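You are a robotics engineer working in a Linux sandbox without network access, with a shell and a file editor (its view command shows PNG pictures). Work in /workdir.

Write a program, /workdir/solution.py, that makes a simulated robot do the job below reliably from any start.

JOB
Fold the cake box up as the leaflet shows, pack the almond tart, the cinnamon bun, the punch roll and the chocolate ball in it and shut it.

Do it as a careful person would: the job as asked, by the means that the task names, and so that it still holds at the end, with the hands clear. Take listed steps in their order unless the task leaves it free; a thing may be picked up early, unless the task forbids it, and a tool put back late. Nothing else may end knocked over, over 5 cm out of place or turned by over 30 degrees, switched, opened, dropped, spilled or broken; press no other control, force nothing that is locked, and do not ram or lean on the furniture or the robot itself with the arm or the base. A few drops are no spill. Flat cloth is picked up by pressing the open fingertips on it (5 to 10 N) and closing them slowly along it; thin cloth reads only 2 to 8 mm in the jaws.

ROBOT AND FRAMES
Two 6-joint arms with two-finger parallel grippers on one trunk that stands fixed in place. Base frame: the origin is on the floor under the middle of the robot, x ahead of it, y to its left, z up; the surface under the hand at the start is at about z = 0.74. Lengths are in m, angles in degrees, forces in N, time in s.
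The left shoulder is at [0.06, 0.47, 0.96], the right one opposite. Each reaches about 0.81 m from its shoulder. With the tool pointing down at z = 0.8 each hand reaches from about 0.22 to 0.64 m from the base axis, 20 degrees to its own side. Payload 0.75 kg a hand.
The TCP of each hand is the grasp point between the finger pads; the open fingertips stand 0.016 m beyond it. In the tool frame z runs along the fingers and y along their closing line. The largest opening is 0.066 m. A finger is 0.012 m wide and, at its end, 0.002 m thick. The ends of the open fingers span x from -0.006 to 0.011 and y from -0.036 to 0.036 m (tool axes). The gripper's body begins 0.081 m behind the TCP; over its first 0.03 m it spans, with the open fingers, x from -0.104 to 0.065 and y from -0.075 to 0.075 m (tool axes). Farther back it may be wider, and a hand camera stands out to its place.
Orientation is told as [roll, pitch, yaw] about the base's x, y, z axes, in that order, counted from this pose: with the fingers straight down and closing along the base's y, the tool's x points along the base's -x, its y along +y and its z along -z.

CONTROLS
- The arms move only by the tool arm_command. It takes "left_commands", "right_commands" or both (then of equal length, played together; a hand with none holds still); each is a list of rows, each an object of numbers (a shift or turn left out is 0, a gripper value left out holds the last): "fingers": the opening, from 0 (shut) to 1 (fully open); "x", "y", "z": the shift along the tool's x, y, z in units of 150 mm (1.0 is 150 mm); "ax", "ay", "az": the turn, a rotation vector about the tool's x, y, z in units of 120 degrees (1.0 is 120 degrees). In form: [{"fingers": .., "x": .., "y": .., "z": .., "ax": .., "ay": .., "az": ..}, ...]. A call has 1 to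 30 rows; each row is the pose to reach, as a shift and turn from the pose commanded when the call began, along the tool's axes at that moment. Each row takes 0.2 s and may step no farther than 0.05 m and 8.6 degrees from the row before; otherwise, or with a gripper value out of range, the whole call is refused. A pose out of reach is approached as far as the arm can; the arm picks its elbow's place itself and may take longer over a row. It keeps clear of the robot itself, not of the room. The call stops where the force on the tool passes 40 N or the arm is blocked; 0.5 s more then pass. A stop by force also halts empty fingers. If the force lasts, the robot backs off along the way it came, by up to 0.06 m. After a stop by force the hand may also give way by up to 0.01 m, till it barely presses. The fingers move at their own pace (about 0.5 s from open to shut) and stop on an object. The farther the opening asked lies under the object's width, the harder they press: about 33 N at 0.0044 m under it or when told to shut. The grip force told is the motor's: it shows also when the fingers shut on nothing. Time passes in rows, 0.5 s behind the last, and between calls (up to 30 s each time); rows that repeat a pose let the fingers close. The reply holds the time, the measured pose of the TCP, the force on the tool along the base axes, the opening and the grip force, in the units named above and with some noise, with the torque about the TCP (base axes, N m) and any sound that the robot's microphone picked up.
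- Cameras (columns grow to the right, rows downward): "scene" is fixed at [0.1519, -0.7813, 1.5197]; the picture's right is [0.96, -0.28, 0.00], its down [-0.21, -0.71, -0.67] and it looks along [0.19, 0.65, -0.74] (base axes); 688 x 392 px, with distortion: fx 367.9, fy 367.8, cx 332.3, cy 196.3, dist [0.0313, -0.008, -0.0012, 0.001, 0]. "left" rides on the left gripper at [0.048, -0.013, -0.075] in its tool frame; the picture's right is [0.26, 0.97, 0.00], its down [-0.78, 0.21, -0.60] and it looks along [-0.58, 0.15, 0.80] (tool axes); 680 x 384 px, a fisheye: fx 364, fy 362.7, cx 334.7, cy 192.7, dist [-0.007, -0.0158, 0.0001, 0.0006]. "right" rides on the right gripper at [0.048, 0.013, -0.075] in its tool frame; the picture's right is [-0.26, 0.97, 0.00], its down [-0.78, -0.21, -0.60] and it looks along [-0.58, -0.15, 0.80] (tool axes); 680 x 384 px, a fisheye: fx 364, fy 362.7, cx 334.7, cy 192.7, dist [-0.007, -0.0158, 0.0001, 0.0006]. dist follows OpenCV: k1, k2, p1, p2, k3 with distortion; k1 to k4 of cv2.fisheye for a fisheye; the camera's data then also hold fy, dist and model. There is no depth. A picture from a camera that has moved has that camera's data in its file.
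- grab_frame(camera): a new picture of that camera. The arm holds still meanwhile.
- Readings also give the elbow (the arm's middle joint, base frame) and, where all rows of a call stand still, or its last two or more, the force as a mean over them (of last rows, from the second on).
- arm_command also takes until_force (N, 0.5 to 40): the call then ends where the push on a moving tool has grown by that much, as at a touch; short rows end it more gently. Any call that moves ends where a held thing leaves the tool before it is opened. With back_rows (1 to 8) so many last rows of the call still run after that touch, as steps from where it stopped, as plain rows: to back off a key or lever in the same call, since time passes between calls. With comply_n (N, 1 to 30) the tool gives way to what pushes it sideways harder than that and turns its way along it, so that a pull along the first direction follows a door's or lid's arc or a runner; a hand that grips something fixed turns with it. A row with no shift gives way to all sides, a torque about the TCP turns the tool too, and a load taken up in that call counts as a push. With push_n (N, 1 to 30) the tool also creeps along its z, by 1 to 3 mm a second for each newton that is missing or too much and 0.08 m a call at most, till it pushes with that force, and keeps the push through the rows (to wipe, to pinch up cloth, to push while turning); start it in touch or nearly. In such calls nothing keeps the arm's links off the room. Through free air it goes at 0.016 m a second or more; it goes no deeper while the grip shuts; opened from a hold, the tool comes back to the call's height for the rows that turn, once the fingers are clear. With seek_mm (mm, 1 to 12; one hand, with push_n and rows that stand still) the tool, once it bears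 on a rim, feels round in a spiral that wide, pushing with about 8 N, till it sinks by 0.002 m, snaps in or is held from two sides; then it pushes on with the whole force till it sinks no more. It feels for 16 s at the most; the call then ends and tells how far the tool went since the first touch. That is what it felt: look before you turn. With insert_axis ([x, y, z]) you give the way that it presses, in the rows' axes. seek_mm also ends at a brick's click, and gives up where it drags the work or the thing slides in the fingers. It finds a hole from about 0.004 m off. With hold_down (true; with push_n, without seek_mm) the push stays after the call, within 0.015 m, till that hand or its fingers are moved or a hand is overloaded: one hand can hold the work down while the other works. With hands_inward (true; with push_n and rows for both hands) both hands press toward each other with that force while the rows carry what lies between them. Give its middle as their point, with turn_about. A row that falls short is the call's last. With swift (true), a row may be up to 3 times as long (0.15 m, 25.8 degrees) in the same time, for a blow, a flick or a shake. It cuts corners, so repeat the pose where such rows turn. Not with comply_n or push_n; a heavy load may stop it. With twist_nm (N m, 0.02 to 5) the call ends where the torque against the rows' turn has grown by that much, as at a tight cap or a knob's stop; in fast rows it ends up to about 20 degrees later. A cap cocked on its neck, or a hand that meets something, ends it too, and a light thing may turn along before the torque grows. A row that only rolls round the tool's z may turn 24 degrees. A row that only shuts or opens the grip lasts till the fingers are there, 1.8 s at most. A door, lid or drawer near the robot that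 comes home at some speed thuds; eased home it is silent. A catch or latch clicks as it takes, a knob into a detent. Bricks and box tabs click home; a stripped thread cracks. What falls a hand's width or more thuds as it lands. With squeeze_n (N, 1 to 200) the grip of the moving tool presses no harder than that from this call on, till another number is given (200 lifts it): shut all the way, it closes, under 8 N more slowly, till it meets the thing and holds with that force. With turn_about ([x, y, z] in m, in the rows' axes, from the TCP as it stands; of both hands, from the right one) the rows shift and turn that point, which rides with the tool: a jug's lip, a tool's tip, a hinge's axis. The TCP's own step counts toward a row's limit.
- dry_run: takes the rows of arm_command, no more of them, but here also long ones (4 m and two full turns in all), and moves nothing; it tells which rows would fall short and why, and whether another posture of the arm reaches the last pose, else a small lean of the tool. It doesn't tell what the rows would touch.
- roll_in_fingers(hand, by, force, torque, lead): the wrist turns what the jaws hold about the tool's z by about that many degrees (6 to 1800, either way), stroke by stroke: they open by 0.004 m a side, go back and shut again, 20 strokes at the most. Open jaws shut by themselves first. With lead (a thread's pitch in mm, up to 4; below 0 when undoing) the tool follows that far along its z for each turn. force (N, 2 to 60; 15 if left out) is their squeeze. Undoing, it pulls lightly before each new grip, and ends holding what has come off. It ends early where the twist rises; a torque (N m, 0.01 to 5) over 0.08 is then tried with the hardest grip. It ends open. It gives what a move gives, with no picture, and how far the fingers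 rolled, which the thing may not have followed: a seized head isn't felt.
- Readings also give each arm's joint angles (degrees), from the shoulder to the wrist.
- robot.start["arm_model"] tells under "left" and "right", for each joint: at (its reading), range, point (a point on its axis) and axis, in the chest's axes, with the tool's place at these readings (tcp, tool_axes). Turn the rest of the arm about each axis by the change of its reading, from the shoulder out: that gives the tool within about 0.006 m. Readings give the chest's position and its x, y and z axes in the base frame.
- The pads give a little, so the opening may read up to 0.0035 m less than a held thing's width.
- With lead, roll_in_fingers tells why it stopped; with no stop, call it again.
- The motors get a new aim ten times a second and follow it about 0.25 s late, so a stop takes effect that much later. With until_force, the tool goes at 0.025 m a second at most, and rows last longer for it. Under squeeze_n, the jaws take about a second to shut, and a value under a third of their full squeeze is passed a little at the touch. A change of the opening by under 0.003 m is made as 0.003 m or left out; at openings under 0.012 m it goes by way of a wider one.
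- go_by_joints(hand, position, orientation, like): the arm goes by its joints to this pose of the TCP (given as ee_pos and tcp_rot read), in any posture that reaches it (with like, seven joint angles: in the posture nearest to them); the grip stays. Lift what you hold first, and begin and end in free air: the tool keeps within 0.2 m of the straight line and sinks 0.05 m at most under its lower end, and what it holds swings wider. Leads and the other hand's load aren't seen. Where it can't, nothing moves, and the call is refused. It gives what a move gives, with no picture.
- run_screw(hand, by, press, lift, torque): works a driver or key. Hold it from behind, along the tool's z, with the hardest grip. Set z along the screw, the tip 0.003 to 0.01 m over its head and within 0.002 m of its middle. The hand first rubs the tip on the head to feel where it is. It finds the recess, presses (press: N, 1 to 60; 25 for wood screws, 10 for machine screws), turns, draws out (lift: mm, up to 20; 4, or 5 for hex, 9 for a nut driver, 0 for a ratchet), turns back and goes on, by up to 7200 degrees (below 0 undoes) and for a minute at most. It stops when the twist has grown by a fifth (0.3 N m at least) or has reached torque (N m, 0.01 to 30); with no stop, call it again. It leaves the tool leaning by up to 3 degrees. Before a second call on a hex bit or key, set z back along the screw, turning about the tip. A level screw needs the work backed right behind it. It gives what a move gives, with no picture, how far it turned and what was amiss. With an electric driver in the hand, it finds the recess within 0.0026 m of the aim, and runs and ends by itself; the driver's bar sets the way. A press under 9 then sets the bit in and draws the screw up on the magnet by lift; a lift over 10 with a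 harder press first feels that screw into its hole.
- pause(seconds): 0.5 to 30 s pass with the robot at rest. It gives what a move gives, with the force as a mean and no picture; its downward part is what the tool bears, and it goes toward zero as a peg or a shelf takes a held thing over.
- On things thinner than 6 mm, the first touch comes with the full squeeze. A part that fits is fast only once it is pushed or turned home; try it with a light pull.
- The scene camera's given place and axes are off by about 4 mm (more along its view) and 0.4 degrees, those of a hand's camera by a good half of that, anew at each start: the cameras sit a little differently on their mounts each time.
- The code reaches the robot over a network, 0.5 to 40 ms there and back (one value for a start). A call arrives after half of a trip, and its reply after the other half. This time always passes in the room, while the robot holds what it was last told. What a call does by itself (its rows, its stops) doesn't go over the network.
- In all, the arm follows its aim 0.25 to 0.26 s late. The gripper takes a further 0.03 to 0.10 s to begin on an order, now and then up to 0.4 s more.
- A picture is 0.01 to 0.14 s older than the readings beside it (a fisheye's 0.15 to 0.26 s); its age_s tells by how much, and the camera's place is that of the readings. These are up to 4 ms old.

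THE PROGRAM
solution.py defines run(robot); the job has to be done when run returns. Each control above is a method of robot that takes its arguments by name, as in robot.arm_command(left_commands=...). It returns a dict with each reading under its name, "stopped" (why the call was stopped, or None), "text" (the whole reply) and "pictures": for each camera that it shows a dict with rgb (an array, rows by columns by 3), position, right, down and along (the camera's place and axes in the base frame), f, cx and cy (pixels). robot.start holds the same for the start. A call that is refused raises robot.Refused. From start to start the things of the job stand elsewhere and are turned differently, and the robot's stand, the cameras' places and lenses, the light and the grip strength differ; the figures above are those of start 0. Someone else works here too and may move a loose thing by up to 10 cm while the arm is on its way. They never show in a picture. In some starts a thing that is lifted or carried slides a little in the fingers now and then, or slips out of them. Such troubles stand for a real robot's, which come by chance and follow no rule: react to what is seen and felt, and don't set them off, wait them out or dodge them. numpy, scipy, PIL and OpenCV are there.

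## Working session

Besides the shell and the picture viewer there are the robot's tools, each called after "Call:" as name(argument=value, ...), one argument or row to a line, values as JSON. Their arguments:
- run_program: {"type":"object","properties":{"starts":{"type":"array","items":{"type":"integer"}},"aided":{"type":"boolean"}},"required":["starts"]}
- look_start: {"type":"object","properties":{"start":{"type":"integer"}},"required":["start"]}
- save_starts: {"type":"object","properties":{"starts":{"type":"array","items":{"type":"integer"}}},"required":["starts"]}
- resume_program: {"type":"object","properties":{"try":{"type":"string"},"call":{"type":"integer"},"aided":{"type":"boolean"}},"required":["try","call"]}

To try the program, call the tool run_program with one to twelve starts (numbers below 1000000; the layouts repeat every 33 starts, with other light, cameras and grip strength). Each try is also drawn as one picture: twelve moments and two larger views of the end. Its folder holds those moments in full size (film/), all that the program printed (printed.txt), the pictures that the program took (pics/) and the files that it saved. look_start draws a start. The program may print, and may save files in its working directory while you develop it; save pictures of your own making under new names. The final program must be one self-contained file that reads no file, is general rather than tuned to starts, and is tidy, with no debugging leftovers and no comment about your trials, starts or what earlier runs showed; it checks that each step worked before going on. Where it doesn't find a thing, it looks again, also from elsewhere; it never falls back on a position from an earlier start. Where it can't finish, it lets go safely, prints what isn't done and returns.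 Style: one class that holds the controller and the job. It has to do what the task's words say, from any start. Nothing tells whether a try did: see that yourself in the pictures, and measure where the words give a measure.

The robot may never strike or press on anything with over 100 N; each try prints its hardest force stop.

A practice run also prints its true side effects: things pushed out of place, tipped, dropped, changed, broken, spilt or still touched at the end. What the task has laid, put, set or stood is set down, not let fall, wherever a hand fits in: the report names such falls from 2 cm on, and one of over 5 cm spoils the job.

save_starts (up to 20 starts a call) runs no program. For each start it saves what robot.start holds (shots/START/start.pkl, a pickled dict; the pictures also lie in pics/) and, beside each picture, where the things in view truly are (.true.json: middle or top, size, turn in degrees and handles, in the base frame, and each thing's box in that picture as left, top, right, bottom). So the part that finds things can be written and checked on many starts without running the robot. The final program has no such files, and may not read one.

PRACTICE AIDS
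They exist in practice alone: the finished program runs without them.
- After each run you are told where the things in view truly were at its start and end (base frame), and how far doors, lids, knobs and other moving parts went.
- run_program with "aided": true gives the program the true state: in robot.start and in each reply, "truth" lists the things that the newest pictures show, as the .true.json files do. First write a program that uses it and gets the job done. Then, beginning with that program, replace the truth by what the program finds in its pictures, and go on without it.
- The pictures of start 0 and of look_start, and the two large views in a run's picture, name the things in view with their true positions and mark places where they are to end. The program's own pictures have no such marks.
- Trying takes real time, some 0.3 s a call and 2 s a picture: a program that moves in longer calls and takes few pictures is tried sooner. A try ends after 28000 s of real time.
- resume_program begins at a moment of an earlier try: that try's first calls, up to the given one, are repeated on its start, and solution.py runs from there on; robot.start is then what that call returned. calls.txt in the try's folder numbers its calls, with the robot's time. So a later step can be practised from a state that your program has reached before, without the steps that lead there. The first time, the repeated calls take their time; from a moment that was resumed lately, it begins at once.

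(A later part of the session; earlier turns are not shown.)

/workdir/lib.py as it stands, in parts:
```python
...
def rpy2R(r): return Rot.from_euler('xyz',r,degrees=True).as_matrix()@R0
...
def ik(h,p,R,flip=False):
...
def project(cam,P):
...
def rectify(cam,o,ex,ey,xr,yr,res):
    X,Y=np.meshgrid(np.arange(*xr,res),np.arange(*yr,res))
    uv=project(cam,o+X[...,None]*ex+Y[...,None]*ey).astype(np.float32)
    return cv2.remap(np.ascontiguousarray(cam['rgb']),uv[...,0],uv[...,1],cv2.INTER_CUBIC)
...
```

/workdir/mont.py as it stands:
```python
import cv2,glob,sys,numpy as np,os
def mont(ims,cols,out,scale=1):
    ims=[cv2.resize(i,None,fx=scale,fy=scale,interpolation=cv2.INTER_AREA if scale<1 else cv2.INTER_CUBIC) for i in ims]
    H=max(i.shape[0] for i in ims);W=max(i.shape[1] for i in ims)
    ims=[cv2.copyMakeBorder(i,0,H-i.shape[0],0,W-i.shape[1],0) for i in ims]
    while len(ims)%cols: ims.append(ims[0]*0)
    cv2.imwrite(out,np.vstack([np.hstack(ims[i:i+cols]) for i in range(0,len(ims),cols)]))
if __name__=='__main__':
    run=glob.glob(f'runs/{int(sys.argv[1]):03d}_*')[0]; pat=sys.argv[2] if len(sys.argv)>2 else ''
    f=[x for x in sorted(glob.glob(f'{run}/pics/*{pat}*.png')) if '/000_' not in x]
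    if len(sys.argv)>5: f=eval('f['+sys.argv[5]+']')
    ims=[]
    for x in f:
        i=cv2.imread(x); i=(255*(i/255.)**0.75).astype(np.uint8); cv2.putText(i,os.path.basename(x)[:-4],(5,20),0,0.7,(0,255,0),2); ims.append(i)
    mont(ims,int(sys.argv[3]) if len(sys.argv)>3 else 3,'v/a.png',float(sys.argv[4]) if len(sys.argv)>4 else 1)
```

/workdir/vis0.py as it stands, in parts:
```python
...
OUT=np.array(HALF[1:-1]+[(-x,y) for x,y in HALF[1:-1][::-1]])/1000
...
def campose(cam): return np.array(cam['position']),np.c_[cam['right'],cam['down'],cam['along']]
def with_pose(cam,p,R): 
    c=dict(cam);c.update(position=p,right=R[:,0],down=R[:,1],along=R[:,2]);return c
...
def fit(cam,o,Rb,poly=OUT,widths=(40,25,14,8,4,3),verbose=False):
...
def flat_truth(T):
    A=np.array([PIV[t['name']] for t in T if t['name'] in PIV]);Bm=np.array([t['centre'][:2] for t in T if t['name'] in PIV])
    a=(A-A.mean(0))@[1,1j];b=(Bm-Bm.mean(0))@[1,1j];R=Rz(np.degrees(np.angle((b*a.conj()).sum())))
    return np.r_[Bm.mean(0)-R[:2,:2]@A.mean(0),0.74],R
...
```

```bash
cd /workdir; cat > cal1.py <<'E'
from vis0 import *
import sys
out={}
for run in ('007_start8','007_start13'):
    log=pickle.load(open(f'runs/{run}/log.pkl','rb'));o,Rb=flat_truth(log[0][3]['truth'])
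    for h,p,R,r,f in log:
        cam=f['pictures'][h];C,x,res,m=fit(cam,o,Rb)
        tcp=np.array(r[h+'_ee_pos']);d=x[:3]+Rot.from_rotvec(x[3:]).apply(tcp-cam['position'])-(tcp-cam['position'])
        q=np.array(r[h+'_joint angles'])
        if run[-1]=='8': print(h[0],np.round(q[[0,1,3,4,5,6]]),'tcp',np.round(d*1000,1),np.round(np.degrees(x[3:]),1),len(res),round(np.median(abs(res)),2),'trk',np.round((q-ik(h,p,R))[[0,1,3,4,5,6]],1))
        cam={k:v for k,v in cam.items() if k!='rgb'}
        out.setdefault((run,h),[]).append(dict(cam=cam,r=r,x=x,res=res,m=m,o=o,Rb=Rb,p=p,R=R))
pickle.dump(out,open('cal.pkl','wb'))
E
python3 cal1.py; python3 -c "
import pickle
print([t for t in pickle.load(open('runs/007_start8/log.pkl','rb'))[-1][4]['truth'] if 'flap' in t['name']])"
```

```text
r [ 56.  42.  53.   0.  88. -10.] tcp [ 3.5 -3.9  3.4] [-2.2 -0.7  5.1] 122 0.23 trk [ 0.4  0.7 -0.2 -0.2  0.3  0.3]
r [61. 46. 55. -6. 78. 82.] tcp [ 6.6 -3.5  3.3] [-3.2 -0.6  4.9] 124 0.14 trk [-0.3  0.5  0.   0.3  0.1 -0.6]
r [ 36.   6. 118.  34.  53.  95.] tcp [ 2.8 -6.2 -0.6] [-0.7 -0.2  6.6] 143 0.41 trk [ 0.3  1.3  0.2  0.1  0.1 -0.5]
r [64. 51. 53. -4. 93. -4.] tcp [4.2 0.3 4.7] [-2.4 -0.2  4.8] 106 0.22 trk [ 0.   0.8  0.6 -0.1  0.2  0.4]
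r [ 46.  40.  72.  22.  70. -89.] tcp [-0.6 -3.7  1.4] [-1.1 -1.2  6. ] 124 0.23 trk [ 0.2  2.2 -0.1 -0.3  0.   0.1]
r [45. 27. 80. 12. 76. -3.] tcp [ 3.5 -4.2  1.4] [-1.7 -0.7  5.7] 163 0.16 trk [ 0.3  1.9 -0.  -0.1  0.  -0.4]
r [ 47.   8. 124.  -0.  49.  89.] tcp [11.  -1.3  4.4] [-2.8  1.8  5.3] 75 0.15 trk [-0.4  1.3  0.1  0.2 -0.  -0.5]
r [ 55.  30.  97. -18.  66. 159.] tcp [ 4.4 -3.4  5.6] [-3.1  0.7  5.7] 92 0.25 trk [-0.3  0.4  0.8  0.1 -0.2 -0.2]
r [ 46.  30.  92.  -3.  57. 136.] tcp [ 1.5 -3.5  1.6] [-2.9  0.2  6.3] 139 0.23 trk [ 0.1  1.5  0.9 -0.1  0.2  0.6]
r [ 50.  43.  60.  -3.  84. 138.] tcp [ 4.4 -3.8  4.1] [-2.6  0.5  4.9] 166 0.25 trk [-0.4  0.6  0.8  0.2  0.1 -0.5]
r [ 61.  30.  81. -25.  91.  69.] tcp [ 4.3 -2.2 13.9] [-2.5  1.5  5. ] 72 0.16 trk [-0.3  1.9 -0.   0.5 -0.1 -0.1]
r [ 31.  -2. 140.  18.  30.  16.] tcp [  2.3 -21.9  -6.2] [ 5.4 -0.2  8.2] 72 0.54 trk [ 0.5  1.1 -0.1 -0.2  0.2  0.4]
r [ 55.  34.  96. -46.  32.  75.] tcp [4.4 5.  5.4] [-5.3 -2.2  3.7] 84 0.19 trk [-0.4  0.4  0.9  1.1 -0.1 -1.1]
r [ 66.  40.  65. -17.  77.  49.] tcp [ 5.4 -0.9  5.9] [-3.5 -0.9  4.4] 165 0.3 trk [-0.2  0.7  0.5  0.2  0.3 -0. ]
r [ 29.  12. 104.  14.  73.  87.] tcp [-2.6 -5.   1.9] [-1.7 -1.1  6.2] 118 0.36 trk [ 0.2  1.6 -0.2 -0.2  0.1 -0.6]
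r [ 66.  36.  79. -18.  73.  10.] tcp [4.6 1.1 6.3] [-3.5 -0.6  4.7] 129 0.24 trk [-0.1  0.5  0.8  0.2  0.1  0.4]
r [ 38.  22.  91.  29.  60. -98.] tcp [-2.  -3.6  0.4] [-1.4 -1.6  6.1] 143 0.21 trk [ 0.3  1.9  0.1 -0.4  0.1  0.1]
r [ 38.  34.  83.  27.  66. -58.] tcp [ 0.2 -1.5  0.7] [-1.1 -1.   6.4] 128 0.15 trk [-0.4  0.5  1.  -0.2 -0.1 -0.3]
r [ 62.  50.  47. -10.  90.  34.] tcp [ 4.3 -1.4  5.4] [-3.  -0.5  4.4] 144 0.16 trk [-0.2  0.8  0.7  0.1  0.1 -0.4]
r [ 35.  24.  93.  20.  89. -34.] tcp [ 4.9 -4.1  1.2] [-0.1  0.6  5.9] 172 0.19 trk [ 0.2  1.9 -0.1 -0.3  0.1  0.1]
r [47. 29. 91. -5. 40. -5.] tcp [ 2.9  7.2 -0.5] [-4.5 -1.4  5. ] 58 0.16 trk [-0.2  0.4  1.1  0.3  0.2 -0.5]
r [ 60.  33.  74. -11.  89. 119.] tcp [ 7.5 -4.7  5.3] [-2.7  0.6  4.6] 145 0.22 trk [-0.2  0.6  0.9  0.2 -0.4 -0.4]
r [ 58.  46.  62.   9.  89. 134.] tcp [ 5.1 -7.   4.5] [-1.   0.3  5.5] 154 0.37 trk [ 0.3  0.5  1.  -0.  -0.1 -0.3]
r [62. 36. 84. -2. 49. 96.] tcp [ 4.1 -2.2  2.2] [-3.  -1.3  5.6] 117 0.17 trk [-0.4  2.   0.   0.6  0.3 -0.3]
r [ 34.  11. 108.  18.  56.  -7.] tcp [ 2.7 -5.1 -1.8] [-1.5 -0.5  6.5] 155 0.21 trk [ 0.3  1.7 -0.2 -0.3  0.3  0.2]
r [ 48.  14.  99.  -8.  47. -53.] tcp [2.1 0.6 2.1] [-4.  -1.2  5.2] 156 0.23 trk [-0.2  0.4  0.9 -0.1  0.4  0.7]
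r [ 42.  24.  86.   4.  86. -52.] tcp [ 3.3 -1.5  2.6] [-1.5  0.4  5.7] 154 0.29 trk [ 0.3  0.3  1.1 -0.2 -0.3 -0.2]
r [40. 26. 84. 13. 73. 37.] tcp [ 5.1 -2.6  1.5] [-2.1  0.1  5.8] 138 0.25 trk [ 0.4  0.4  1.  -0.1 -0.1 -0.5]
r [ 38.  20.  99.   3.  57. 112.] tcp [ 1.8 -1.7 -0.6] [-3.6  0.1  6.1] 129 0.26 trk [ 0.3  1.8 -0.1  0.1  0.1 -0.3]
r [ 55.  34.  73. -19.  72.  39.] tcp [-23.8  -8.7 -10. ] [ -2.9 -10.8   6. ] 57 0.19 trk [-0.4  0.7  0.6  0.4  0.4  0.3]
l [61. 38. 66. 14. 65. 62.] tcp [0.8 0.5 0.1] [-1.6 -0.6 -1. ] 152 0.15 trk [ 0.1  0.6  0.8 -0.2  0.4 -0.3]
l [ 51.  40.  68.   8.  56. -65.] tcp [ 1.  -7.8  2.4] [-1.1 -0.5 -1. ] 183 0.23 trk [ 0.3  0.5  0.2 -0.1  0.1  0.6]
l [ 68.  60.  31.  -5.  58. -22.] tcp [ 2.1 -5.8  3. ] [-1.3 -0.2 -1.3] 96 0.13 trk [-0.   0.5  1.3  0.2 -0.  -0.3]
l [ 63.  53.  49. -13.  83.  85.] tcp [-0.5  1.5 -0.1] [-1.1  0.2 -1.5] 94 0.21 trk [ 0.3  2.4 -0.3  0.4  0.2 -0.6]
l [ 51.  49.  46.   7. 104. -34.] tcp [ 0.8 -5.9 -1.5] [-1.6  0.1 -1. ] 152 0.28 trk [ 0.4  2.1  1.1 -0.3 -0.2  0.1]
l [ 54.  61.  39.  30.  75. -21.] tcp [ 5.1 -5.3 -0.8] [-2.  -0.4 -0.9] 133 0.24 trk [-0.1  0.6  1.  -0.2 -0.1 -0.2]
l [54. 37. 73. 29. 65. 91.] tcp [-2.4  1.2 -0.9] [-1.5 -1.2 -0.6] 103 0.17 trk [ 0.1  2.1  0.  -0.2  0.2 -0.3]
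l [ 58.  42.  60.  30.  62. -15.] tcp [ 6.2 -3.6  0.3] [-1.9 -0.5 -0.9] 141 0.17 trk [-0.2  0.5  1.3 -0.2  0.   0.3]
l [61. 42. 55.  6. 72. 20.] tcp [ 2.  -4.2  1.2] [-1.1 -0.4 -1.1] 169 0.21 trk [-0.4  1.4  1.1  0.2  0.  -0.2]
l [ 59.  54.  42.   0. 101.  13.] tcp [ 2.3 -1.6 -2. ] [-1.8  0.4 -1.4] 134 0.13 trk [ 0.2  0.7  0.8  0.3 -0.   0.3]
l [ 54.  54.  57.  36.  53. -76.] tcp [ 1.1 -6.4  4.5] [-1.5 -1.2 -0.2] 133 0.25 trk [ 0.3  0.8 -0.1 -0.5  0.3  0.2]
l [ 52.  48.  49.  23.  93. -22.] tcp [ 1.7 -5.9 -1. ] [-1.9 -0.2 -0.7] 215 0.36 trk [ 0.4  2.3  1.  -0.1 -0.1 -0.4]
l [ 41.  28.  97.  50.  52. -67.] tcp [ 4.2 -3.9  1.5] [-0.9 -1.4  0.1] 194 0.26 trk [ 0.3  1.9 -0.1 -0.4  0.2  0.5]
l [ 63.  58.  37.   7.  58. -53.] tcp [-3.  -4.2  2.7] [-1.8 -0.9 -0.4] 120 0.23 trk [-0.1  0.4  1.7  0.  -0.1 -0.1]
l [ 53.  42.  68.  11.  42. -22.] tcp [ 3.7 -5.5  3.5] [-0.9 -0.9 -0.8] 115 0.19 trk [ 0.1  2.2  0.2  0.1  0.1 -0.6]
l [ 49.  48.  47.  14. 109. -27.] tcp [ 1.9 -4.8 -2.5] [-1.9  0.3 -0.8] 199 0.21 trk [ 0.4  0.6  1.  -0.2 -0.1  0.3]
[{'name': 'cake box lid flap', 'centre': [0.328, -0.368, 0.741], 'handles': [[0.326, -0.383, 0.741]], 'moves': 'turns', 'axis': [-1.0, 0.08, 0.0], 'pivot': [0.329, -0.346, 0.741], 'now': 0.0, 'shut_open': [90.0, 0.0]}]
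```

```bash
cd /workdir; cat > cal2.py <<'E'
from vis0 import *
import sys
D=pickle.load(open('cal.pkl','rb'))
def rot(ax,a):
    c,s=np.cos(a),np.sin(a)
    return np.array([[c,-s,0],[s,c,0],[0,0,1]]) if ax=='z' else np.array([[c,0,s],[0,1,0],[-s,0,c]])
def chain(h,q):
    sg=1 if h=='right' else -1; q=np.radians(q)
    A=rot('z',sg*q[0]); S=np.array([0.06,-0.47*sg,0.96]); U=A@rot('y',q[1]); e=S+U@[0.0596,0,0.3]; F=U@rot('y',q[2]); w=e+F[:,2]*LF
    G=F@rot('z',sg*q[3]); H=G@rot('y',q[4]); R=H@rot('z',sg*q[5])
    return w+LT*R[:,2],R,[(S,sg*A[:,2]),(S,A[:,1]),(e,A[:,1]),(w,sg*F[:,2]),(w,G[:,1]),(w,sg*H[:,2])]
def grav(h,q):
    p,R,J=chain(h,q); S,e,w=J[0][0],J[2][0],J[3][0]
    ms=[((S+e)/2+(e-S)*0.15,0.9,1),(e+(w-e)*0.35,0.4,2),(e+(w-e)*0.8,0.45,3),(w+R@[-0.008,0,0.09],0.75,5)]
    return np.array([sum(np.cross(c-o,[0,0,-9.81*m])@a for c,m,k in ms if k>=j) for j,(o,a) in enumerate(J)])
ix=[0,1,3,4,5,6]
for key,L in D.items():
    h=key[1]
    for d in L:
        r=d['r'];d['tp']=np.array(r[h+'_ee_pos']);d['tR']=rpy2R(r[h+'_tcp_rot']);d['q']=np.array(r[h+'_joint angles'])[ix]
        d['g']=grav(h,d['q']);d['f0']=chain(h,d['q']);I,m,n=d['m']
        ok=abs(d['res'])<1.5;d['I']=I[ok];d['mm']=m[ok];d['n']=n[ok];d['pc'],Rc=campose(d['cam']);d['Rc']=Rot.from_matrix(Rc).as_matrix()
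        i=d['I'][:,0].astype(int);t=d['I'][:,1:];d['P']=np.c_[OUT[i]*(1-t)+OUT[(i+1)%len(OUT)]*t,np.full(len(i),0.0015)]
        d['trk']=d['q']-ik(h,d['p'],d['R'])[ix]
    L[:]=[d for d in L if len(d['P'])>80]
    def delta(d,x,use):
        dq=x[:6].copy()
        if 'g' in use: dq+=x[12:18]*d['g']
        if 'b' in use: dq+=x[18:24]*np.tanh(d['g']/0.03)
        if 't' in use: dq+=x[24:30]*np.tanh(d['trk']/0.1)
        p,R,_=chain(h,d['q']+dq);p0,R0_,_=d['f0'];dR=R@R0_.T
        if 's' in use: p=p+x[30:33]/1000
        if 'o' in use: p=p+R@x[33:36]/1000
        pc=p+dR@(d['pc']-p0)+R@x[6:9]/1000;Rc=R@Rot.from_rotvec(x[9:12],degrees=True).as_matrix()@R.T@dR@d['Rc']
        return pc,Rc
    for use in ('','s','gs','gbs','gbts'):
        def res(x):
            o=[]
            for d in L:
                pc,Rc=delta(d,x,use);o.append(((project(with_pose(d['cam'],pc,Rc),d['P']@d['Rb'].T+d['o'])-d['mm'])*d['n']).sum(1))
            return np.r_[np.concatenate(o),x*0.05]
        s=least_squares(res,np.zeros(36),loss='soft_l1',max_nfev=15);x=s.x
        print(key,use,'med',np.median(abs(s.fun)).round(2),'rms',s.fun.std().round(2),'off',x[:6].round(1),'cam',x[6:12].round(1),'g',x[12:18].round(2),'b',x[18:24].round(2),'t',x[24:30].round(2),'s',x[30:33].round(1))
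E
time python3 cal2.py
```

```text
('007_start8', 'right')  med 0.57 rms 0.96 off [ 0.6  0.3 -0.9 -2.5  1.9  0.4] cam [-1.8 -3.2 -1.5  0.2  0.2 -4.5] g [0. 0. 0. 0. 0. 0.] b [0. 0. 0. 0. 0. 0.] t [0. 0. 0. 0. 0. 0.] s [0. 0. 0.]
('007_start8', 'right') s med 0.42 rms 0.68 off [ 0.8 -0.3 -0.1 -2.2  1.9  0.8] cam [-1.3 -3.8 -2.7  0.1  0.1 -4.8] g [-0. -0.  0.  0.  0. -0.] b [-0.  0.  0. -0.  0. -0.] t [-0.  0. -0.  0.  0.  0.] s [ 5.3  1.2 -2.7]
('007_start8', 'right') gs med 0.36 rms 0.67 off [ 0.8  0.   0.1 -2.2  2.  -4. ] cam [-2.1  0.1 -3.1  0.1  0.1  0. ] g [ 0.   -0.02 -0.1   0.   -0.05 -3.14] b [ 0. -0. -0. -0.  0. -0.] t [ 0. -0.  0.  0. -0. -0.] s [ 5.4  0.8 -2.6]
('007_start8', 'right') gbs med 0.36 rms 0.66 off [ 0.8  0.   0.  -2.2  2.  -3.9] cam [-2.1  0.  -2.8  0.1  0.1 -0.1] g [ 0.   -0.02 -0.1  -0.05 -0.14 -1.58] b [-0.    0.03  0.02  0.02  0.02 -0.04] t [-0. -0.  0.  0.  0. -0.] s [ 5.3  0.9 -2.2]
('007_start8', 'right') gbts med 0.36 rms 0.65 off [ 0.8 -1.8 -0.  -2.2  2.  -6.1] cam [-2.6  1.7 -2.9  0.1  0.1  2.1] g [ 0.   -0.03 -0.1  -0.03  0.03 -9.49] b [-0.   -1.84 -0.    0.04  0.    0.24] t [ 0.    3.86 -0.02 -0.03 -0.02  0.03] s [ 5.3  0.7 -2.2]
('007_start8', 'left')  med 0.42 rms 0.68 off [ -0.   -0.5   0.5   0.8  -1.1 -14.8] cam [ -6.4  -7.7   2.2  -0.1  -0.1 -13.4] g [0. 0. 0. 0. 0. 0.] b [0. 0. 0. 0. 0. 0.] t [0. 0. 0. 0. 0. 0.] s [0. 0. 0.]
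('007_start8', 'left') s med 0.36 rms 0.61 off [ -0.1  -0.2   0.1   0.6  -1.1 -14. ] cam [ -6.2  -6.6   1.9  -0.   -0.1 -12.5] g [ 0.  0.  0. -0. -0. -0.] b [-0. -0.  0.  0.  0.  0.] t [-0. -0. -0. -0.  0.  0.] s [-3.1  0.6  0.6]
('007_start8', 'left') gs med 0.34 rms 0.59 off [-0.1  0.1  0.3  0.7 -1.  -7.5] cam [-4.2 -1.8  2.2 -0.  -0.1 -5.9] g [ 0.   -0.01 -0.1   0.14  0.13  4.07] b [ 0. -0. -0. -0.  0. -0.] t [ 0. -0.  0.  0.  0. -0.] s [-2.9  0.8  1.5]
('007_start8', 'left') gbs med 0.33 rms 0.59 off [-0.1 -0.   0.1  0.7 -1.  -3. ] cam [-3.1  1.7  2.7 -0.  -0.1 -1.5] g [-0.   -0.01 -0.07  0.13  0.32  1.46] b [-0.   -0.    0.14  0.02 -0.03  0.08] t [ 0.  0. -0.  0. -0.  0.] s [-2.7  0.8  1.8]
('007_start8', 'left') gbts med 0.31 rms 0.55 off [-0.1 -0.1  0.4  0.7 -1.  -3.5] cam [-2.8  1.7  2.3  0.  -0.2 -2. ] g [ 0.   -0.02 -0.23  0.19  0.39  0.18] b [-0.   -0.13  0.36  0.02 -0.01  0.07] t [ 0.01  0.49  0.04  0.   -0.05  0.03] s [-2.5  0.5  2.2]
('007_start13', 'right')  med 0.68 rms 1.17 off [ 0.3 -0.9  1.4  1.  -3.  -8.8] cam [-2.   9.9 -5.3 -0.2 -0.1 12.2] g [0. 0. 0. 0. 0. 0.] b [0. 0. 0. 0. 0. 0.] t [0. 0. 0. 0. 0. 0.] s [0. 0. 0.]
('007_start13', 'right') s med 0.37 rms 0.65 off [-0.2 -0.3  0.3  0.7 -2.8 -6.1] cam [-1.   8.3 -4.9 -0.1 -0.2  9.1] g [-0.  0.  0.  0.  0.  0.] b [-0.  0. -0. -0.  0. -0.] t [ 0.  0.  0.  0.  0. -0.] s [-8.8 -0.7 -0.4]
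('007_start13', 'right') gs med 0.46 rms 0.83 off [ 0.1 -1.3  1.9  0.8 -3.   2.1] cam [ 2.2  1.8 -3.  -0.  -0.2  1.1] g [ 0.    0.07 -0.25  0.43  0.42  0.09] b [-0.  0. -0.  0. -0. -0.] t [-0. -0.  0. -0.  0.  0.] s [-4.1 -0.8  1.2]
('007_start13', 'right') gbs med 0.34 rms 0.64 off [-0.2 -0.1  0.2  0.7 -2.7 -1.7] cam [ 0.4  4.7 -5.9 -0.1 -0.1  4.7] g [ 0.   -0.   -0.07 -0.18 -0.17  1.76] b [ 0.   -0.1   0.17  0.01  0.   -0.05] t [ 0. -0. -0. -0.  0. -0.] s [-9.1 -1.  -1.5]
('007_start13', 'right') gbts med 0.34 rms 0.64 off [-0.2 -0.   0.1  0.7 -2.7 -0.4] cam [ 0.8  3.5 -5.8 -0.1 -0.1  3.4] g [ 0.   -0.01 -0.07 -0.24 -0.18  0.83] b [ 0.   -0.03  0.14  0.01  0.   -0.03] t [ 0.   -0.07  0.01  0.01 -0.    0.02] s [-9.2 -1.1 -1.3]
('007_start13', 'left')  med 0.32 rms 0.64 off [  1.4   0.2  -0.3  -3.2  -0.8 -15.6] cam [ -4.3 -13.4  -1.3  -0.2  -0.1 -15.1] g [0. 0. 0. 0. 0. 0.] b [0. 0. 0. 0. 0. 0.] t [0. 0. 0. 0. 0. 0.] s [0. 0. 0.]
('007_start13', 'left') s med 0.3 rms 0.5 off [ 1.   0.4 -0.5 -3.3 -0.7  5.7] cam [ 2.2  5.7 -2.8 -0.  -0.2  6.4] g [ 0.  0. -0.  0. -0. -0.] b [-0.  0. -0. -0.  0. -0.] t [ 0. -0. -0. -0.  0. -0.] s [-5.  -2.8 -0.1]
('007_start13', 'left') gs med 0.3 rms 0.49 off [ 1.  -0.1  0.3 -3.3 -0.7  5. ] cam [ 2.1  5.1 -3.3 -0.  -0.2  5.7] g [-0.    0.04 -0.2  -0.07  0.19 -0.54] b [ 0.  0. -0. -0. -0.  0.] t [ 0.  0.  0.  0.  0. -0.] s [-4.9 -3.5 -1.4]
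('007_start13', 'left') gbs med 0.29 rms 0.49 off [ 1.  -0.   0.2 -3.3 -0.7  5.3] cam [ 2.2  5.3 -3.3 -0.1 -0.2  6.1] g [ 0.    0.04 -0.21 -0.09  0.25 -1.77] b [ 0.   -0.03  0.16  0.   -0.02  0.05] t [-0. -0.  0.  0.  0.  0.] s [-4.9 -3.4 -1.3]
('007_start13', 'left') gbts med 0.29 rms 0.48 off [ 1.  10.1  0.4 -3.3 -0.7  5.6] cam [ 2.1  5.6 -3.4 -0.  -0.2  6.3] g [-0.    0.04 -0.22 -0.19  0.28 -2.04] b [-0.   10.1   0.37  0.01 -0.01  0.08] t [  0.   -20.35  -0.37   0.02  -0.     0.04] s [-5.1 -3.7 -1.8]
real	0m22.478s
user	0m42.125s
sys	0m0.077s
```

```bash
cd /workdir; cat > cal3.py <<'E'
exec(open('cal2.py').read().split('ix=[0,1')[0])
ix=[0,1,3,4,5,6]
for key,L in D.items():
    h=key[1];Q=np.array([np.array(d['r'][h+'_joint angles'])[ix] for d in L]);C=np.array([ik(h,d['p'],d['R'])[ix] for d in L])
    G=np.array([grav(h,q) for q in Q]);E=Q-C;S=np.sign(np.diff(Q,axis=0));big=abs(np.diff(Q,axis=0))>2
    T=[]
    for d,q in zip(L,Q):
        p,R,J=chain(h,q);T.append([np.cross(p-o,d['r'][h+'_contact_force'])@a+a@d['r'][h+'_moment'] for o,a in J])
    T=np.array(T)
    print(key)
    for j in range(6):
        m=big[:,j];A=np.c_[S[:,j],G[1:,j],S[:,j]*abs(G[1:,j])][m];y=E[1:,j][m]
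        x=np.linalg.lstsq(A,y,rcond=None)[0]
        A2=np.c_[E[:,j],G[:,j]];x2=np.linalg.lstsq(A2,T[:,j],rcond=None)[0]
        print(' ',j,'err=',x.round(3),'res',(A@x-y).std().round(2),'G',G[:,j].min().round(2),G[:,j].max().round(2),' tau=',x2.round(3),(A2@x2-T[:,j]).std().round(2))
E
python3 cal3.py
```

```text
('007_start8', 'right')
  0 err= [-0.271  0.     0.   ] res 0.11 G 0.0 0.0  tau= [0.723 0.   ] 0.45
  1 err= [-0.363  0.16  -0.049] res 0.09 G 3.73 9.36  tau= [-0.166  0.076] 0.67
  2 err= [-0.734  0.123  0.091] res 0.15 G 2.66 3.68  tau= [ 4.941 -0.53 ] 1.19
  3 err= [-0.086  1.18  -0.014] res 0.21 G -0.3 0.3  tau= [ 0.011 -0.247] 0.2
  4 err= [ 0.043  0.856 -0.414] res 0.14 G -0.24 0.28  tau= [ 0.773 -1.526] 1.81
  5 err= [-0.495 -0.446 14.682] res 0.23 G -0.03 0.03  tau= [ 0.111 -0.345] 0.05
('007_start8', 'left')
  0 err= [-0.241  0.     0.   ] res 0.11 G 0.0 0.0  tau= [0.508 0.   ] 0.74
  1 err= [ 0.099  0.152 -0.106] res 0.09 G 7.35 10.27  tau= [-0.166  0.11 ] 1.37
  2 err= [ 0.956  0.142 -0.422] res 0.18 G 3.24 4.07  tau= [ 4.347 -0.601] 1.28
  3 err= [-0.15   0.764  0.145] res 0.11 G -0.35 0.2  tau= [-0.068 -0.054] 0.23
  4 err= [-0.064  0.088 -0.053] res 0.11 G -0.21 0.39  tau= [-4.442  4.431] 1.98
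  5 err= [-0.409 -1.847  4.324] res 0.16 G -0.02 0.03  tau= [0.17  0.196] 0.04
('007_start13', 'right')
  0 err= [-0.225  0.     0.   ] res 0.08 G 0.0 0.0  tau= [-0.119  0.   ] 0.45
  1 err= [-0.227  0.149 -0.067] res 0.13 G 3.31 9.69  tau= [-0.234  0.077] 0.58
  2 err= [ 0.152  0.155 -0.21 ] res 0.19 G 2.58 3.55  tau= [ 4.234 -0.607] 1.11
  3 err= [-0.067  0.771 -0.24 ] res 0.16 G -0.3 0.3  tau= [ 0.103 -0.166] 0.2
  4 err= [-0.118  0.86   0.338] res 0.18 G -0.26 0.3  tau= [-2.972 -0.18 ] 1.5
  5 err= [-0.384 -1.876  6.626] res 0.16 G -0.03 0.03  tau= [0.179 0.805] 0.05
('007_start13', 'left')
  0 err= [-0.175  0.     0.   ] res 0.16 G 0.0 0.0  tau= [1.28 0.  ] 0.84
  1 err= [-0.523  0.145 -0.032] res 0.09 G 7.75 10.07  tau= [-0.199  0.137] 0.73
  2 err= [-3.363  0.212  0.829] res 0.2 G 3.39 3.98  tau= [ 5.864 -0.95 ] 1.35
  3 err= [-0.298  0.595  1.128] res 0.12 G -0.35 0.23  tau= [ 0.054 -0.069] 0.18
  4 err= [-0.137  0.444  0.272] res 0.18 G -0.0 0.37  tau= [0.635 2.696] 2.12
  5 err= [-0.339 -5.02  -3.458] res 0.17 G -0.02 0.02  tau= [ 0.189 -0.33 ] 0.04
```

```bash
cd /workdir; cat > fing.py <<'E'
from vis0 import *
from mont import mont
log=pickle.load(open('runs/006_start12/log.pkl','rb'))
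ims=[]
for k in (3,10,7):
    r,f=log[k];cam=f['pictures']['right'];p=np.array(r['right_ee_pos']);R=rpy2R(r['right_tcp_rot']);op=r['right_opening']
    im=(255*(cam['rgb'][...,::-1]/255.)**0.45).astype(np.uint8);im=cv2.resize(im,None,fx=4,fy=4,interpolation=cv2.INTER_CUBIC)
    for sy in (-1,1):
        for x in (-0.006,0,0.006,0.011):
            for z in (0.016,0,-0.02):
                u=project(cam,(p+R@[x,sy*op/2,z])[None])[0]*4+1.5; cv2.circle(im,tuple(np.int32(u)),3,(0,0,255) if x==0 else (255,0,0),-1)
    ims.append(im[280:1000,600:2300])
mont(ims,1,'v/a.png',0.75)
E
python3 fing.py
```

```text
(no output)
```

View /workdir/v/a.png

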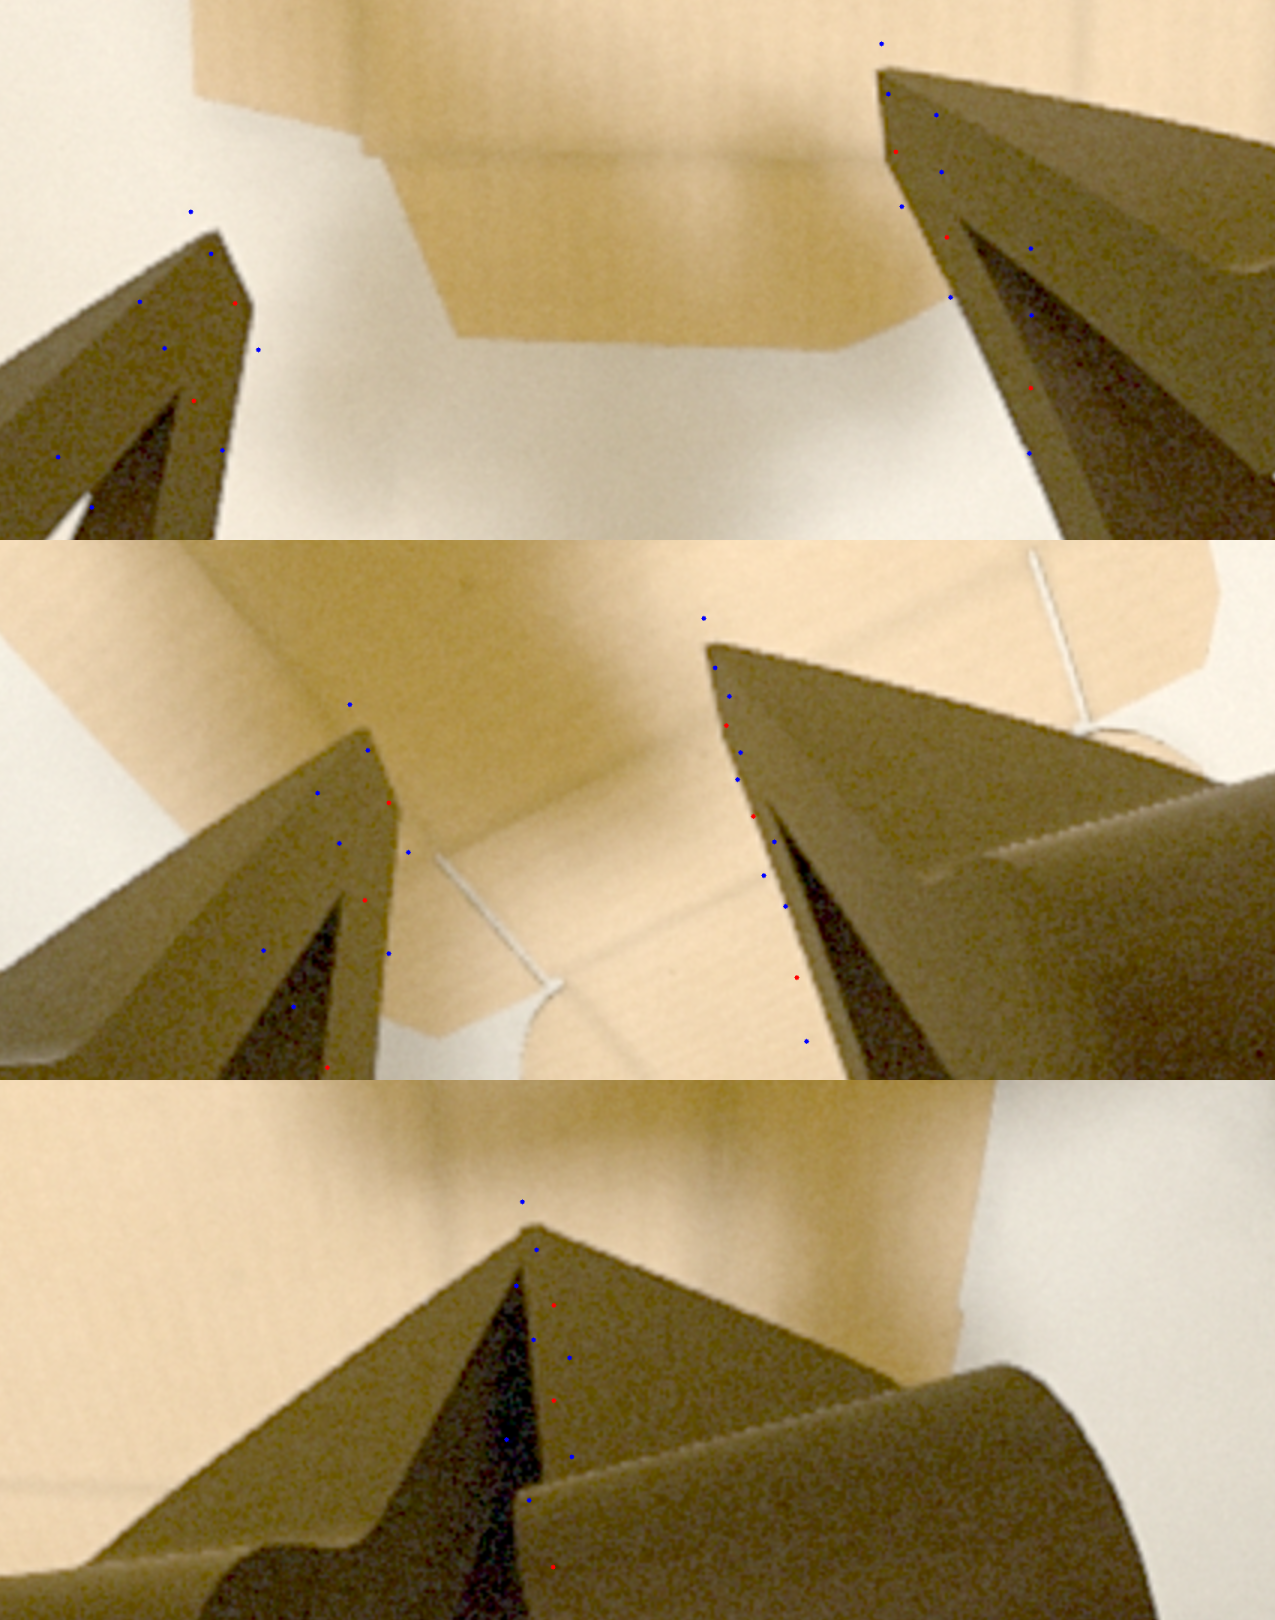

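```bash
cd /workdir; cat > fing2.py <<'E'
from vis0 import *
from mont import mont
# plane-rectify the finger's inner face for all starts
ims=[]
for h in ('right','left'):
  for sy in (-1,1):
    A=[]
    for i in range(33):
        s=pickle.load(open(f'shots/{i}/start.pkl','rb'));cam=s['pictures'][h];p=np.array(s[h+'_ee_pos']);R=rpy2R(s[h+'_tcp_rot'])
        if i==0 and sy==1: print(h,R.T@(cam['position']-p),(R.T@campose(cam)[1]).T)
        im=rectify(cam,p+R@[0,sy*0.033,0],R[:,0],R[:,2],(-0.03,0.03),(-0.04,0.03),0.0001).max(2).astype(np.float32)
        A.append(np.clip(im/np.percentile(im,90),0,1)**0.5)
    m=(np.median(A,0)*255).astype(np.uint8);m=cv2.cvtColor(m,cv2.COLOR_GRAY2BGR)
    for x in range(0,600,100): cv2.line(m,(x,0),(x,700),(0,0,255) if x==300 else (0,160,0))
    for z in range(0,700,100): cv2.line(m,(0,z),(600,z),(0,0,255) if z==400 else (0,160,0))
    ims.append(m)
mont(ims,4,'v/a.png',0.8)
E
python3 fing2.py
```

```text
right [ 0.0481  0.013  -0.0737] [[-0.2564  0.9665 -0.0007]
 [-0.7752 -0.2062 -0.5971]
 [-0.5773 -0.1526  0.8021]]
left [ 0.048  -0.0138 -0.0758] [[ 0.2565  0.9665 -0.0004]
 [-0.7759  0.2055 -0.5965]
 [-0.5764  0.1532  0.8027]]
```

View /workdir/v/a.png

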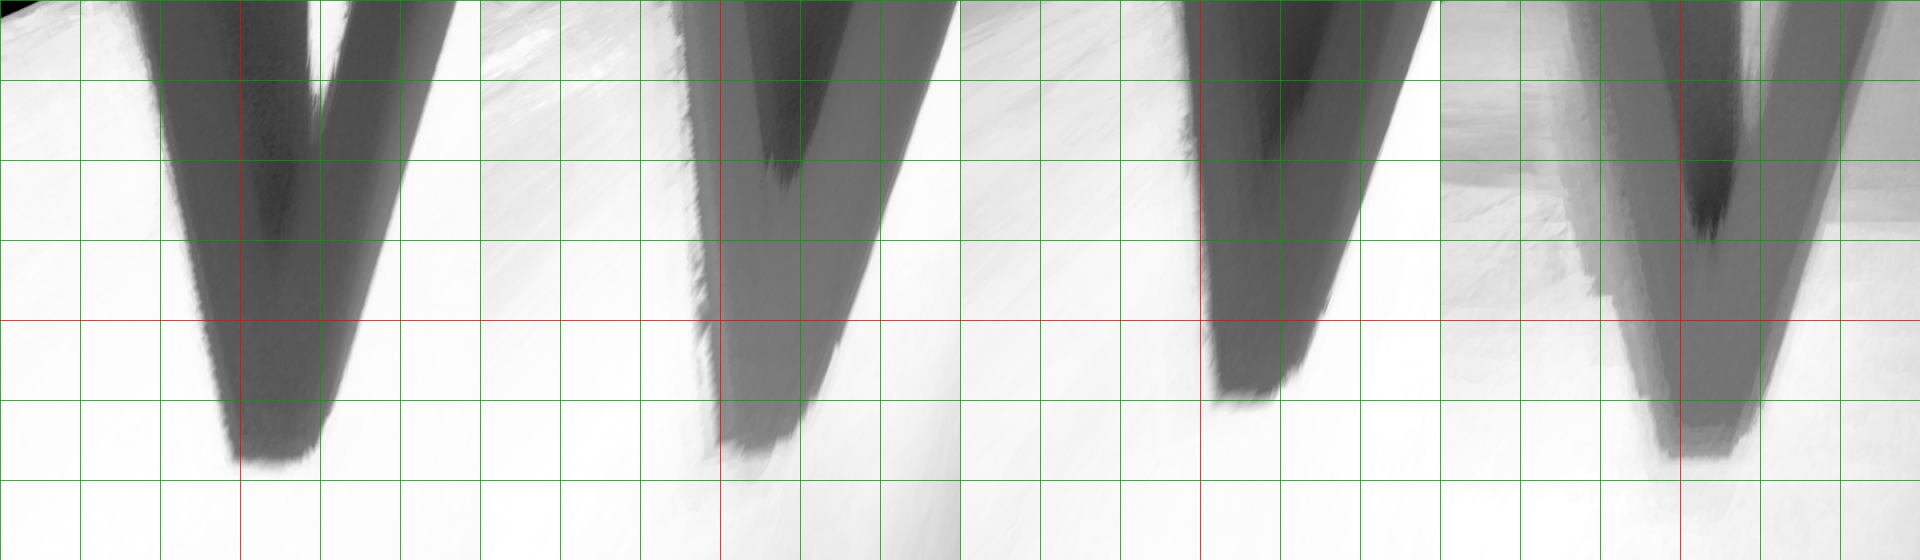

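```bash
cd /workdir; cat > fing3.py <<'E'
from vis0 import *
from mont import mont
ims=[]
for h in ('right','left'):
    O=[];A=[]
    for i in range(33):
        s=pickle.load(open(f'shots/{i}/start.pkl','rb'));cam=s['pictures'][h];p=np.array(s[h+'_ee_pos']);R=rpy2R(s[h+'_tcp_rot'])
        O.append(np.r_[R.T@(cam['position']-p)*1000,(R.T@campose(cam)[1]).T.ravel(),cam['f'],cam['cx'],cam['cy']])
        im=cam['rgb'].max(2).astype(np.float32);A.append(im<0.3*np.percentile(im,80))
    O=np.array(O);print(h,O.mean(0),O.std(0));print(O[:6,:3])
    ims.append(cv2.cvtColor((255-np.mean(A,0)*255).astype(np.uint8)[60:260,170:510],cv2.COLOR_GRAY2BGR))
mont(ims,2,'v/a.png',2.5)
E
python3 fing3.py
```

```text
right [ 47.9669  12.9299 -73.5682  -0.2559   0.9667  -0.0002  -0.7757  -0.2055  -0.5967  -0.5769  -0.1525   0.8025 364.     334.7    192.7   ] [0.241  0.1739 0.171  0.0008 0.0002 0.0009 0.0006 0.001  0.0007 0.0008 0.0007 0.0006 0.     0.     0.    ]
[[ 48.055   13.034  -73.7   ]
 [ 47.9243  12.9078 -73.6064]
 [ 47.8943  12.8401 -73.5089]
 [ 48.1745  13.2322 -73.4014]
 [ 47.9183  13.2567 -73.4703]
 [ 47.9736  12.8022 -73.454 ]]
left [ 48.0631 -13.7235 -75.6561   0.256    0.9667  -0.0002  -0.7758   0.2053  -0.5967  -0.5768   0.1529   0.8025 364.     334.7    192.7   ] [0.1781 0.1374 0.1524 0.0009 0.0002 0.001  0.0007 0.0011 0.0009 0.0009 0.0008 0.0006 0.     0.     0.    ]
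[[ 47.9686 -13.7884 -75.7605]
 [ 47.7758 -13.669  -75.6828]
 [ 48.044  -13.6342 -75.6475]
 [ 47.9732 -13.5471 -75.8464]
 [ 48.1493 -13.593  -75.8923]
 [ 47.9556 -13.7072 -75.7886]]
```

View /workdir/v/a.png

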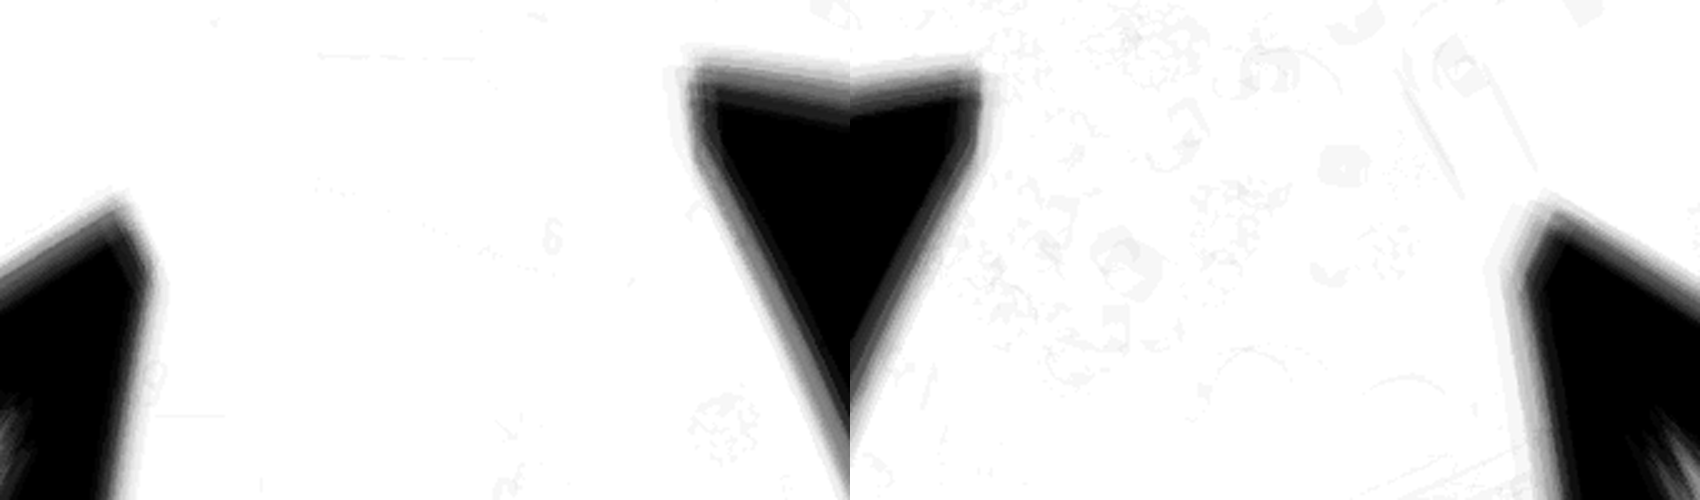

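```bash
cd /workdir; cat > fing4.py <<'E'
from vis0 import *
import scipy.sparse as sp
def tool_cam(cam,h,x):
    s=1 if h=='right' else -1
    Rc=Rot.from_matrix(np.array([[-0.256*s,0.9667,0],[-0.7757,-0.2054*s,-0.5967],[-0.5768,-0.1527*s,0.8025]]).T).as_matrix()
    return with_pose(cam,np.array([0.048,0.0133*s,-0.0746])+x[:3]/1000,Rot.from_rotvec(x[3:],degrees=True).as_matrix()@Rc)
def pts(g,op=0.066):
    # g: ridge tip (x,y,z), ridge far (x,y), tip edge x+ , tip z, tip x-, far edge x, inner y
    out=[];tan=[];ins=[]
    for s in (-1,1):
        A=g[0:3];Dd=np.r_[g[3:5],-20];A2=np.array([g[5],g[9],g[6]]);Bb=np.array([g[7],g[9],g[6]]);C=np.array([g[8],g[9],-20])
        for a,b,ts in ((A,Dd,np.linspace(.06,.9,10)),(A2,Bb,np.linspace(.25,.8,5)),(Bb,C,np.linspace(.08,.9,10))):
            f=lambda p:(p*[1,s,1])/1000+[0,s*op/2,0]
            for t in ts: out.append(f(a+(b-a)*t));tan.append(f(b)-f(a));ins.append(f(np.array([4,0.5,0.])))
    return np.array(out),np.array(tan),np.array(ins)
g=np.array([8.5,1,16,12,17,8.5,16,0,-8,0.])
S=[]
for h in ('right','left'):
    for i in range(33):
        cam=pickle.load(open(f'shots/{i}/start.pkl','rb'))['pictures'][h];S.append([h,cam,np.zeros(6),cv2.GaussianBlur(cam['rgb'].astype(np.float32).mean(2),(0,0),0.7)])
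for w in (14,8,4,3):
    obs=[];P,T,I=pts(g)
    for h,cam,x,v in S:
        C=tool_cam(cam,h,x);uv=project(C,P);t=project(C,P+T*.01)-uv;t/=np.linalg.norm(t,axis=1)[:,None];n=np.c_[t[:,1],-t[:,0]];n*=-np.sign(((project(C,I)-uv)*n).sum(1))[:,None]
        s=np.arange(-w-2,w+2.1,.25);q=uv[:,None]+n[:,None]*s[:,None];pr=map_coordinates(v,[q[...,1],q[...,0]],order=1);gr=pr[:,8:]-pr[:,:-8];k=gr.argmax(1);ok=gr.max(1)>35
        obs.append((ok,uv+n*s[k+4][:,None],n))
    def res(z):
        P=pts(z[:10])[0];o=[np.r_[(z[6]-16)*10,(z[2]-16)*10,(z[5]-z[0])*10,z[9]*3]]
        for j,((h,cam,_,_),(ok,m,n)) in enumerate(zip(S,obs)):
            x=z[10+6*j:16+6*j];o.append(np.r_[((project(tool_cam(cam,h,x),P)-m)*n).sum(1)*ok*2,x/[1.5,1.5,1.5,.25,.25,.25]])
        return np.concatenate(o)
    sparsity=np.zeros((4+56*66,10+6*66),bool);sparsity[:,:10]=1
    for j in range(66): sparsity[4+56*j:60+56*j,10+6*j:16+6*j]=1
    s=least_squares(res,np.r_[g,np.concatenate([a[2] for a in S])],jac_sparsity=sparsity,loss='soft_l1',max_nfev=12);g=s.x[:10];X=s.x[10:].reshape(-1,6)
    for a,x in zip(S,X):a[2]=x
    print(w,g.round(2),np.median(abs(s.fun)),X[:33].mean(0).round(2),X[33:].mean(0).round(2),X.std(0).round(2))
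E
python3 fing4.py
```

```text
14 [  9.55   0.23  15.94  16.68  15.57   9.41  19.84  -2.94 -10.02   1.35] 0.6772772936899634 [-0.15 -0.65 -0.1  -0.28 -0.12  0.23] [ 0.11  0.73 -0.02  0.12  0.08 -0.36] [1.18 0.98 1.79 0.51 0.5  0.34]
8 [ 9.95 -1.66 15.98 18.79  8.41  9.95 18.91 -2.25 -8.73  0.79] 0.38412780599975543 [-0.11 -2.39 -0.17 -1.12 -0.06 -0.01] [ 0.1   2.26 -0.01  0.88  0.08 -0.17] [1.57 2.49 2.5  1.05 0.25 0.17]
4 [10.16 -2.53 16.   19.3   6.58 10.16 15.78 -0.59 -6.54 -0.32] 0.3360535803213059 [-0.03 -3.01 -0.24 -1.25 -0.07 -0.1 ] [ 0.12  2.95 -0.09  1.04  0.11 -0.06] [1.53 3.12 2.51 1.17 0.26 0.12]
3 [10.32 -3.03 16.   19.18  7.04 10.32 16.04 -0.72 -6.68 -0.23] 0.31611354261942887 [ 0.   -3.   -0.25 -1.26 -0.08 -0.11] [ 0.17  2.93 -0.1   1.05  0.09 -0.05] [1.57 3.11 2.54 1.18 0.23 0.12]
```

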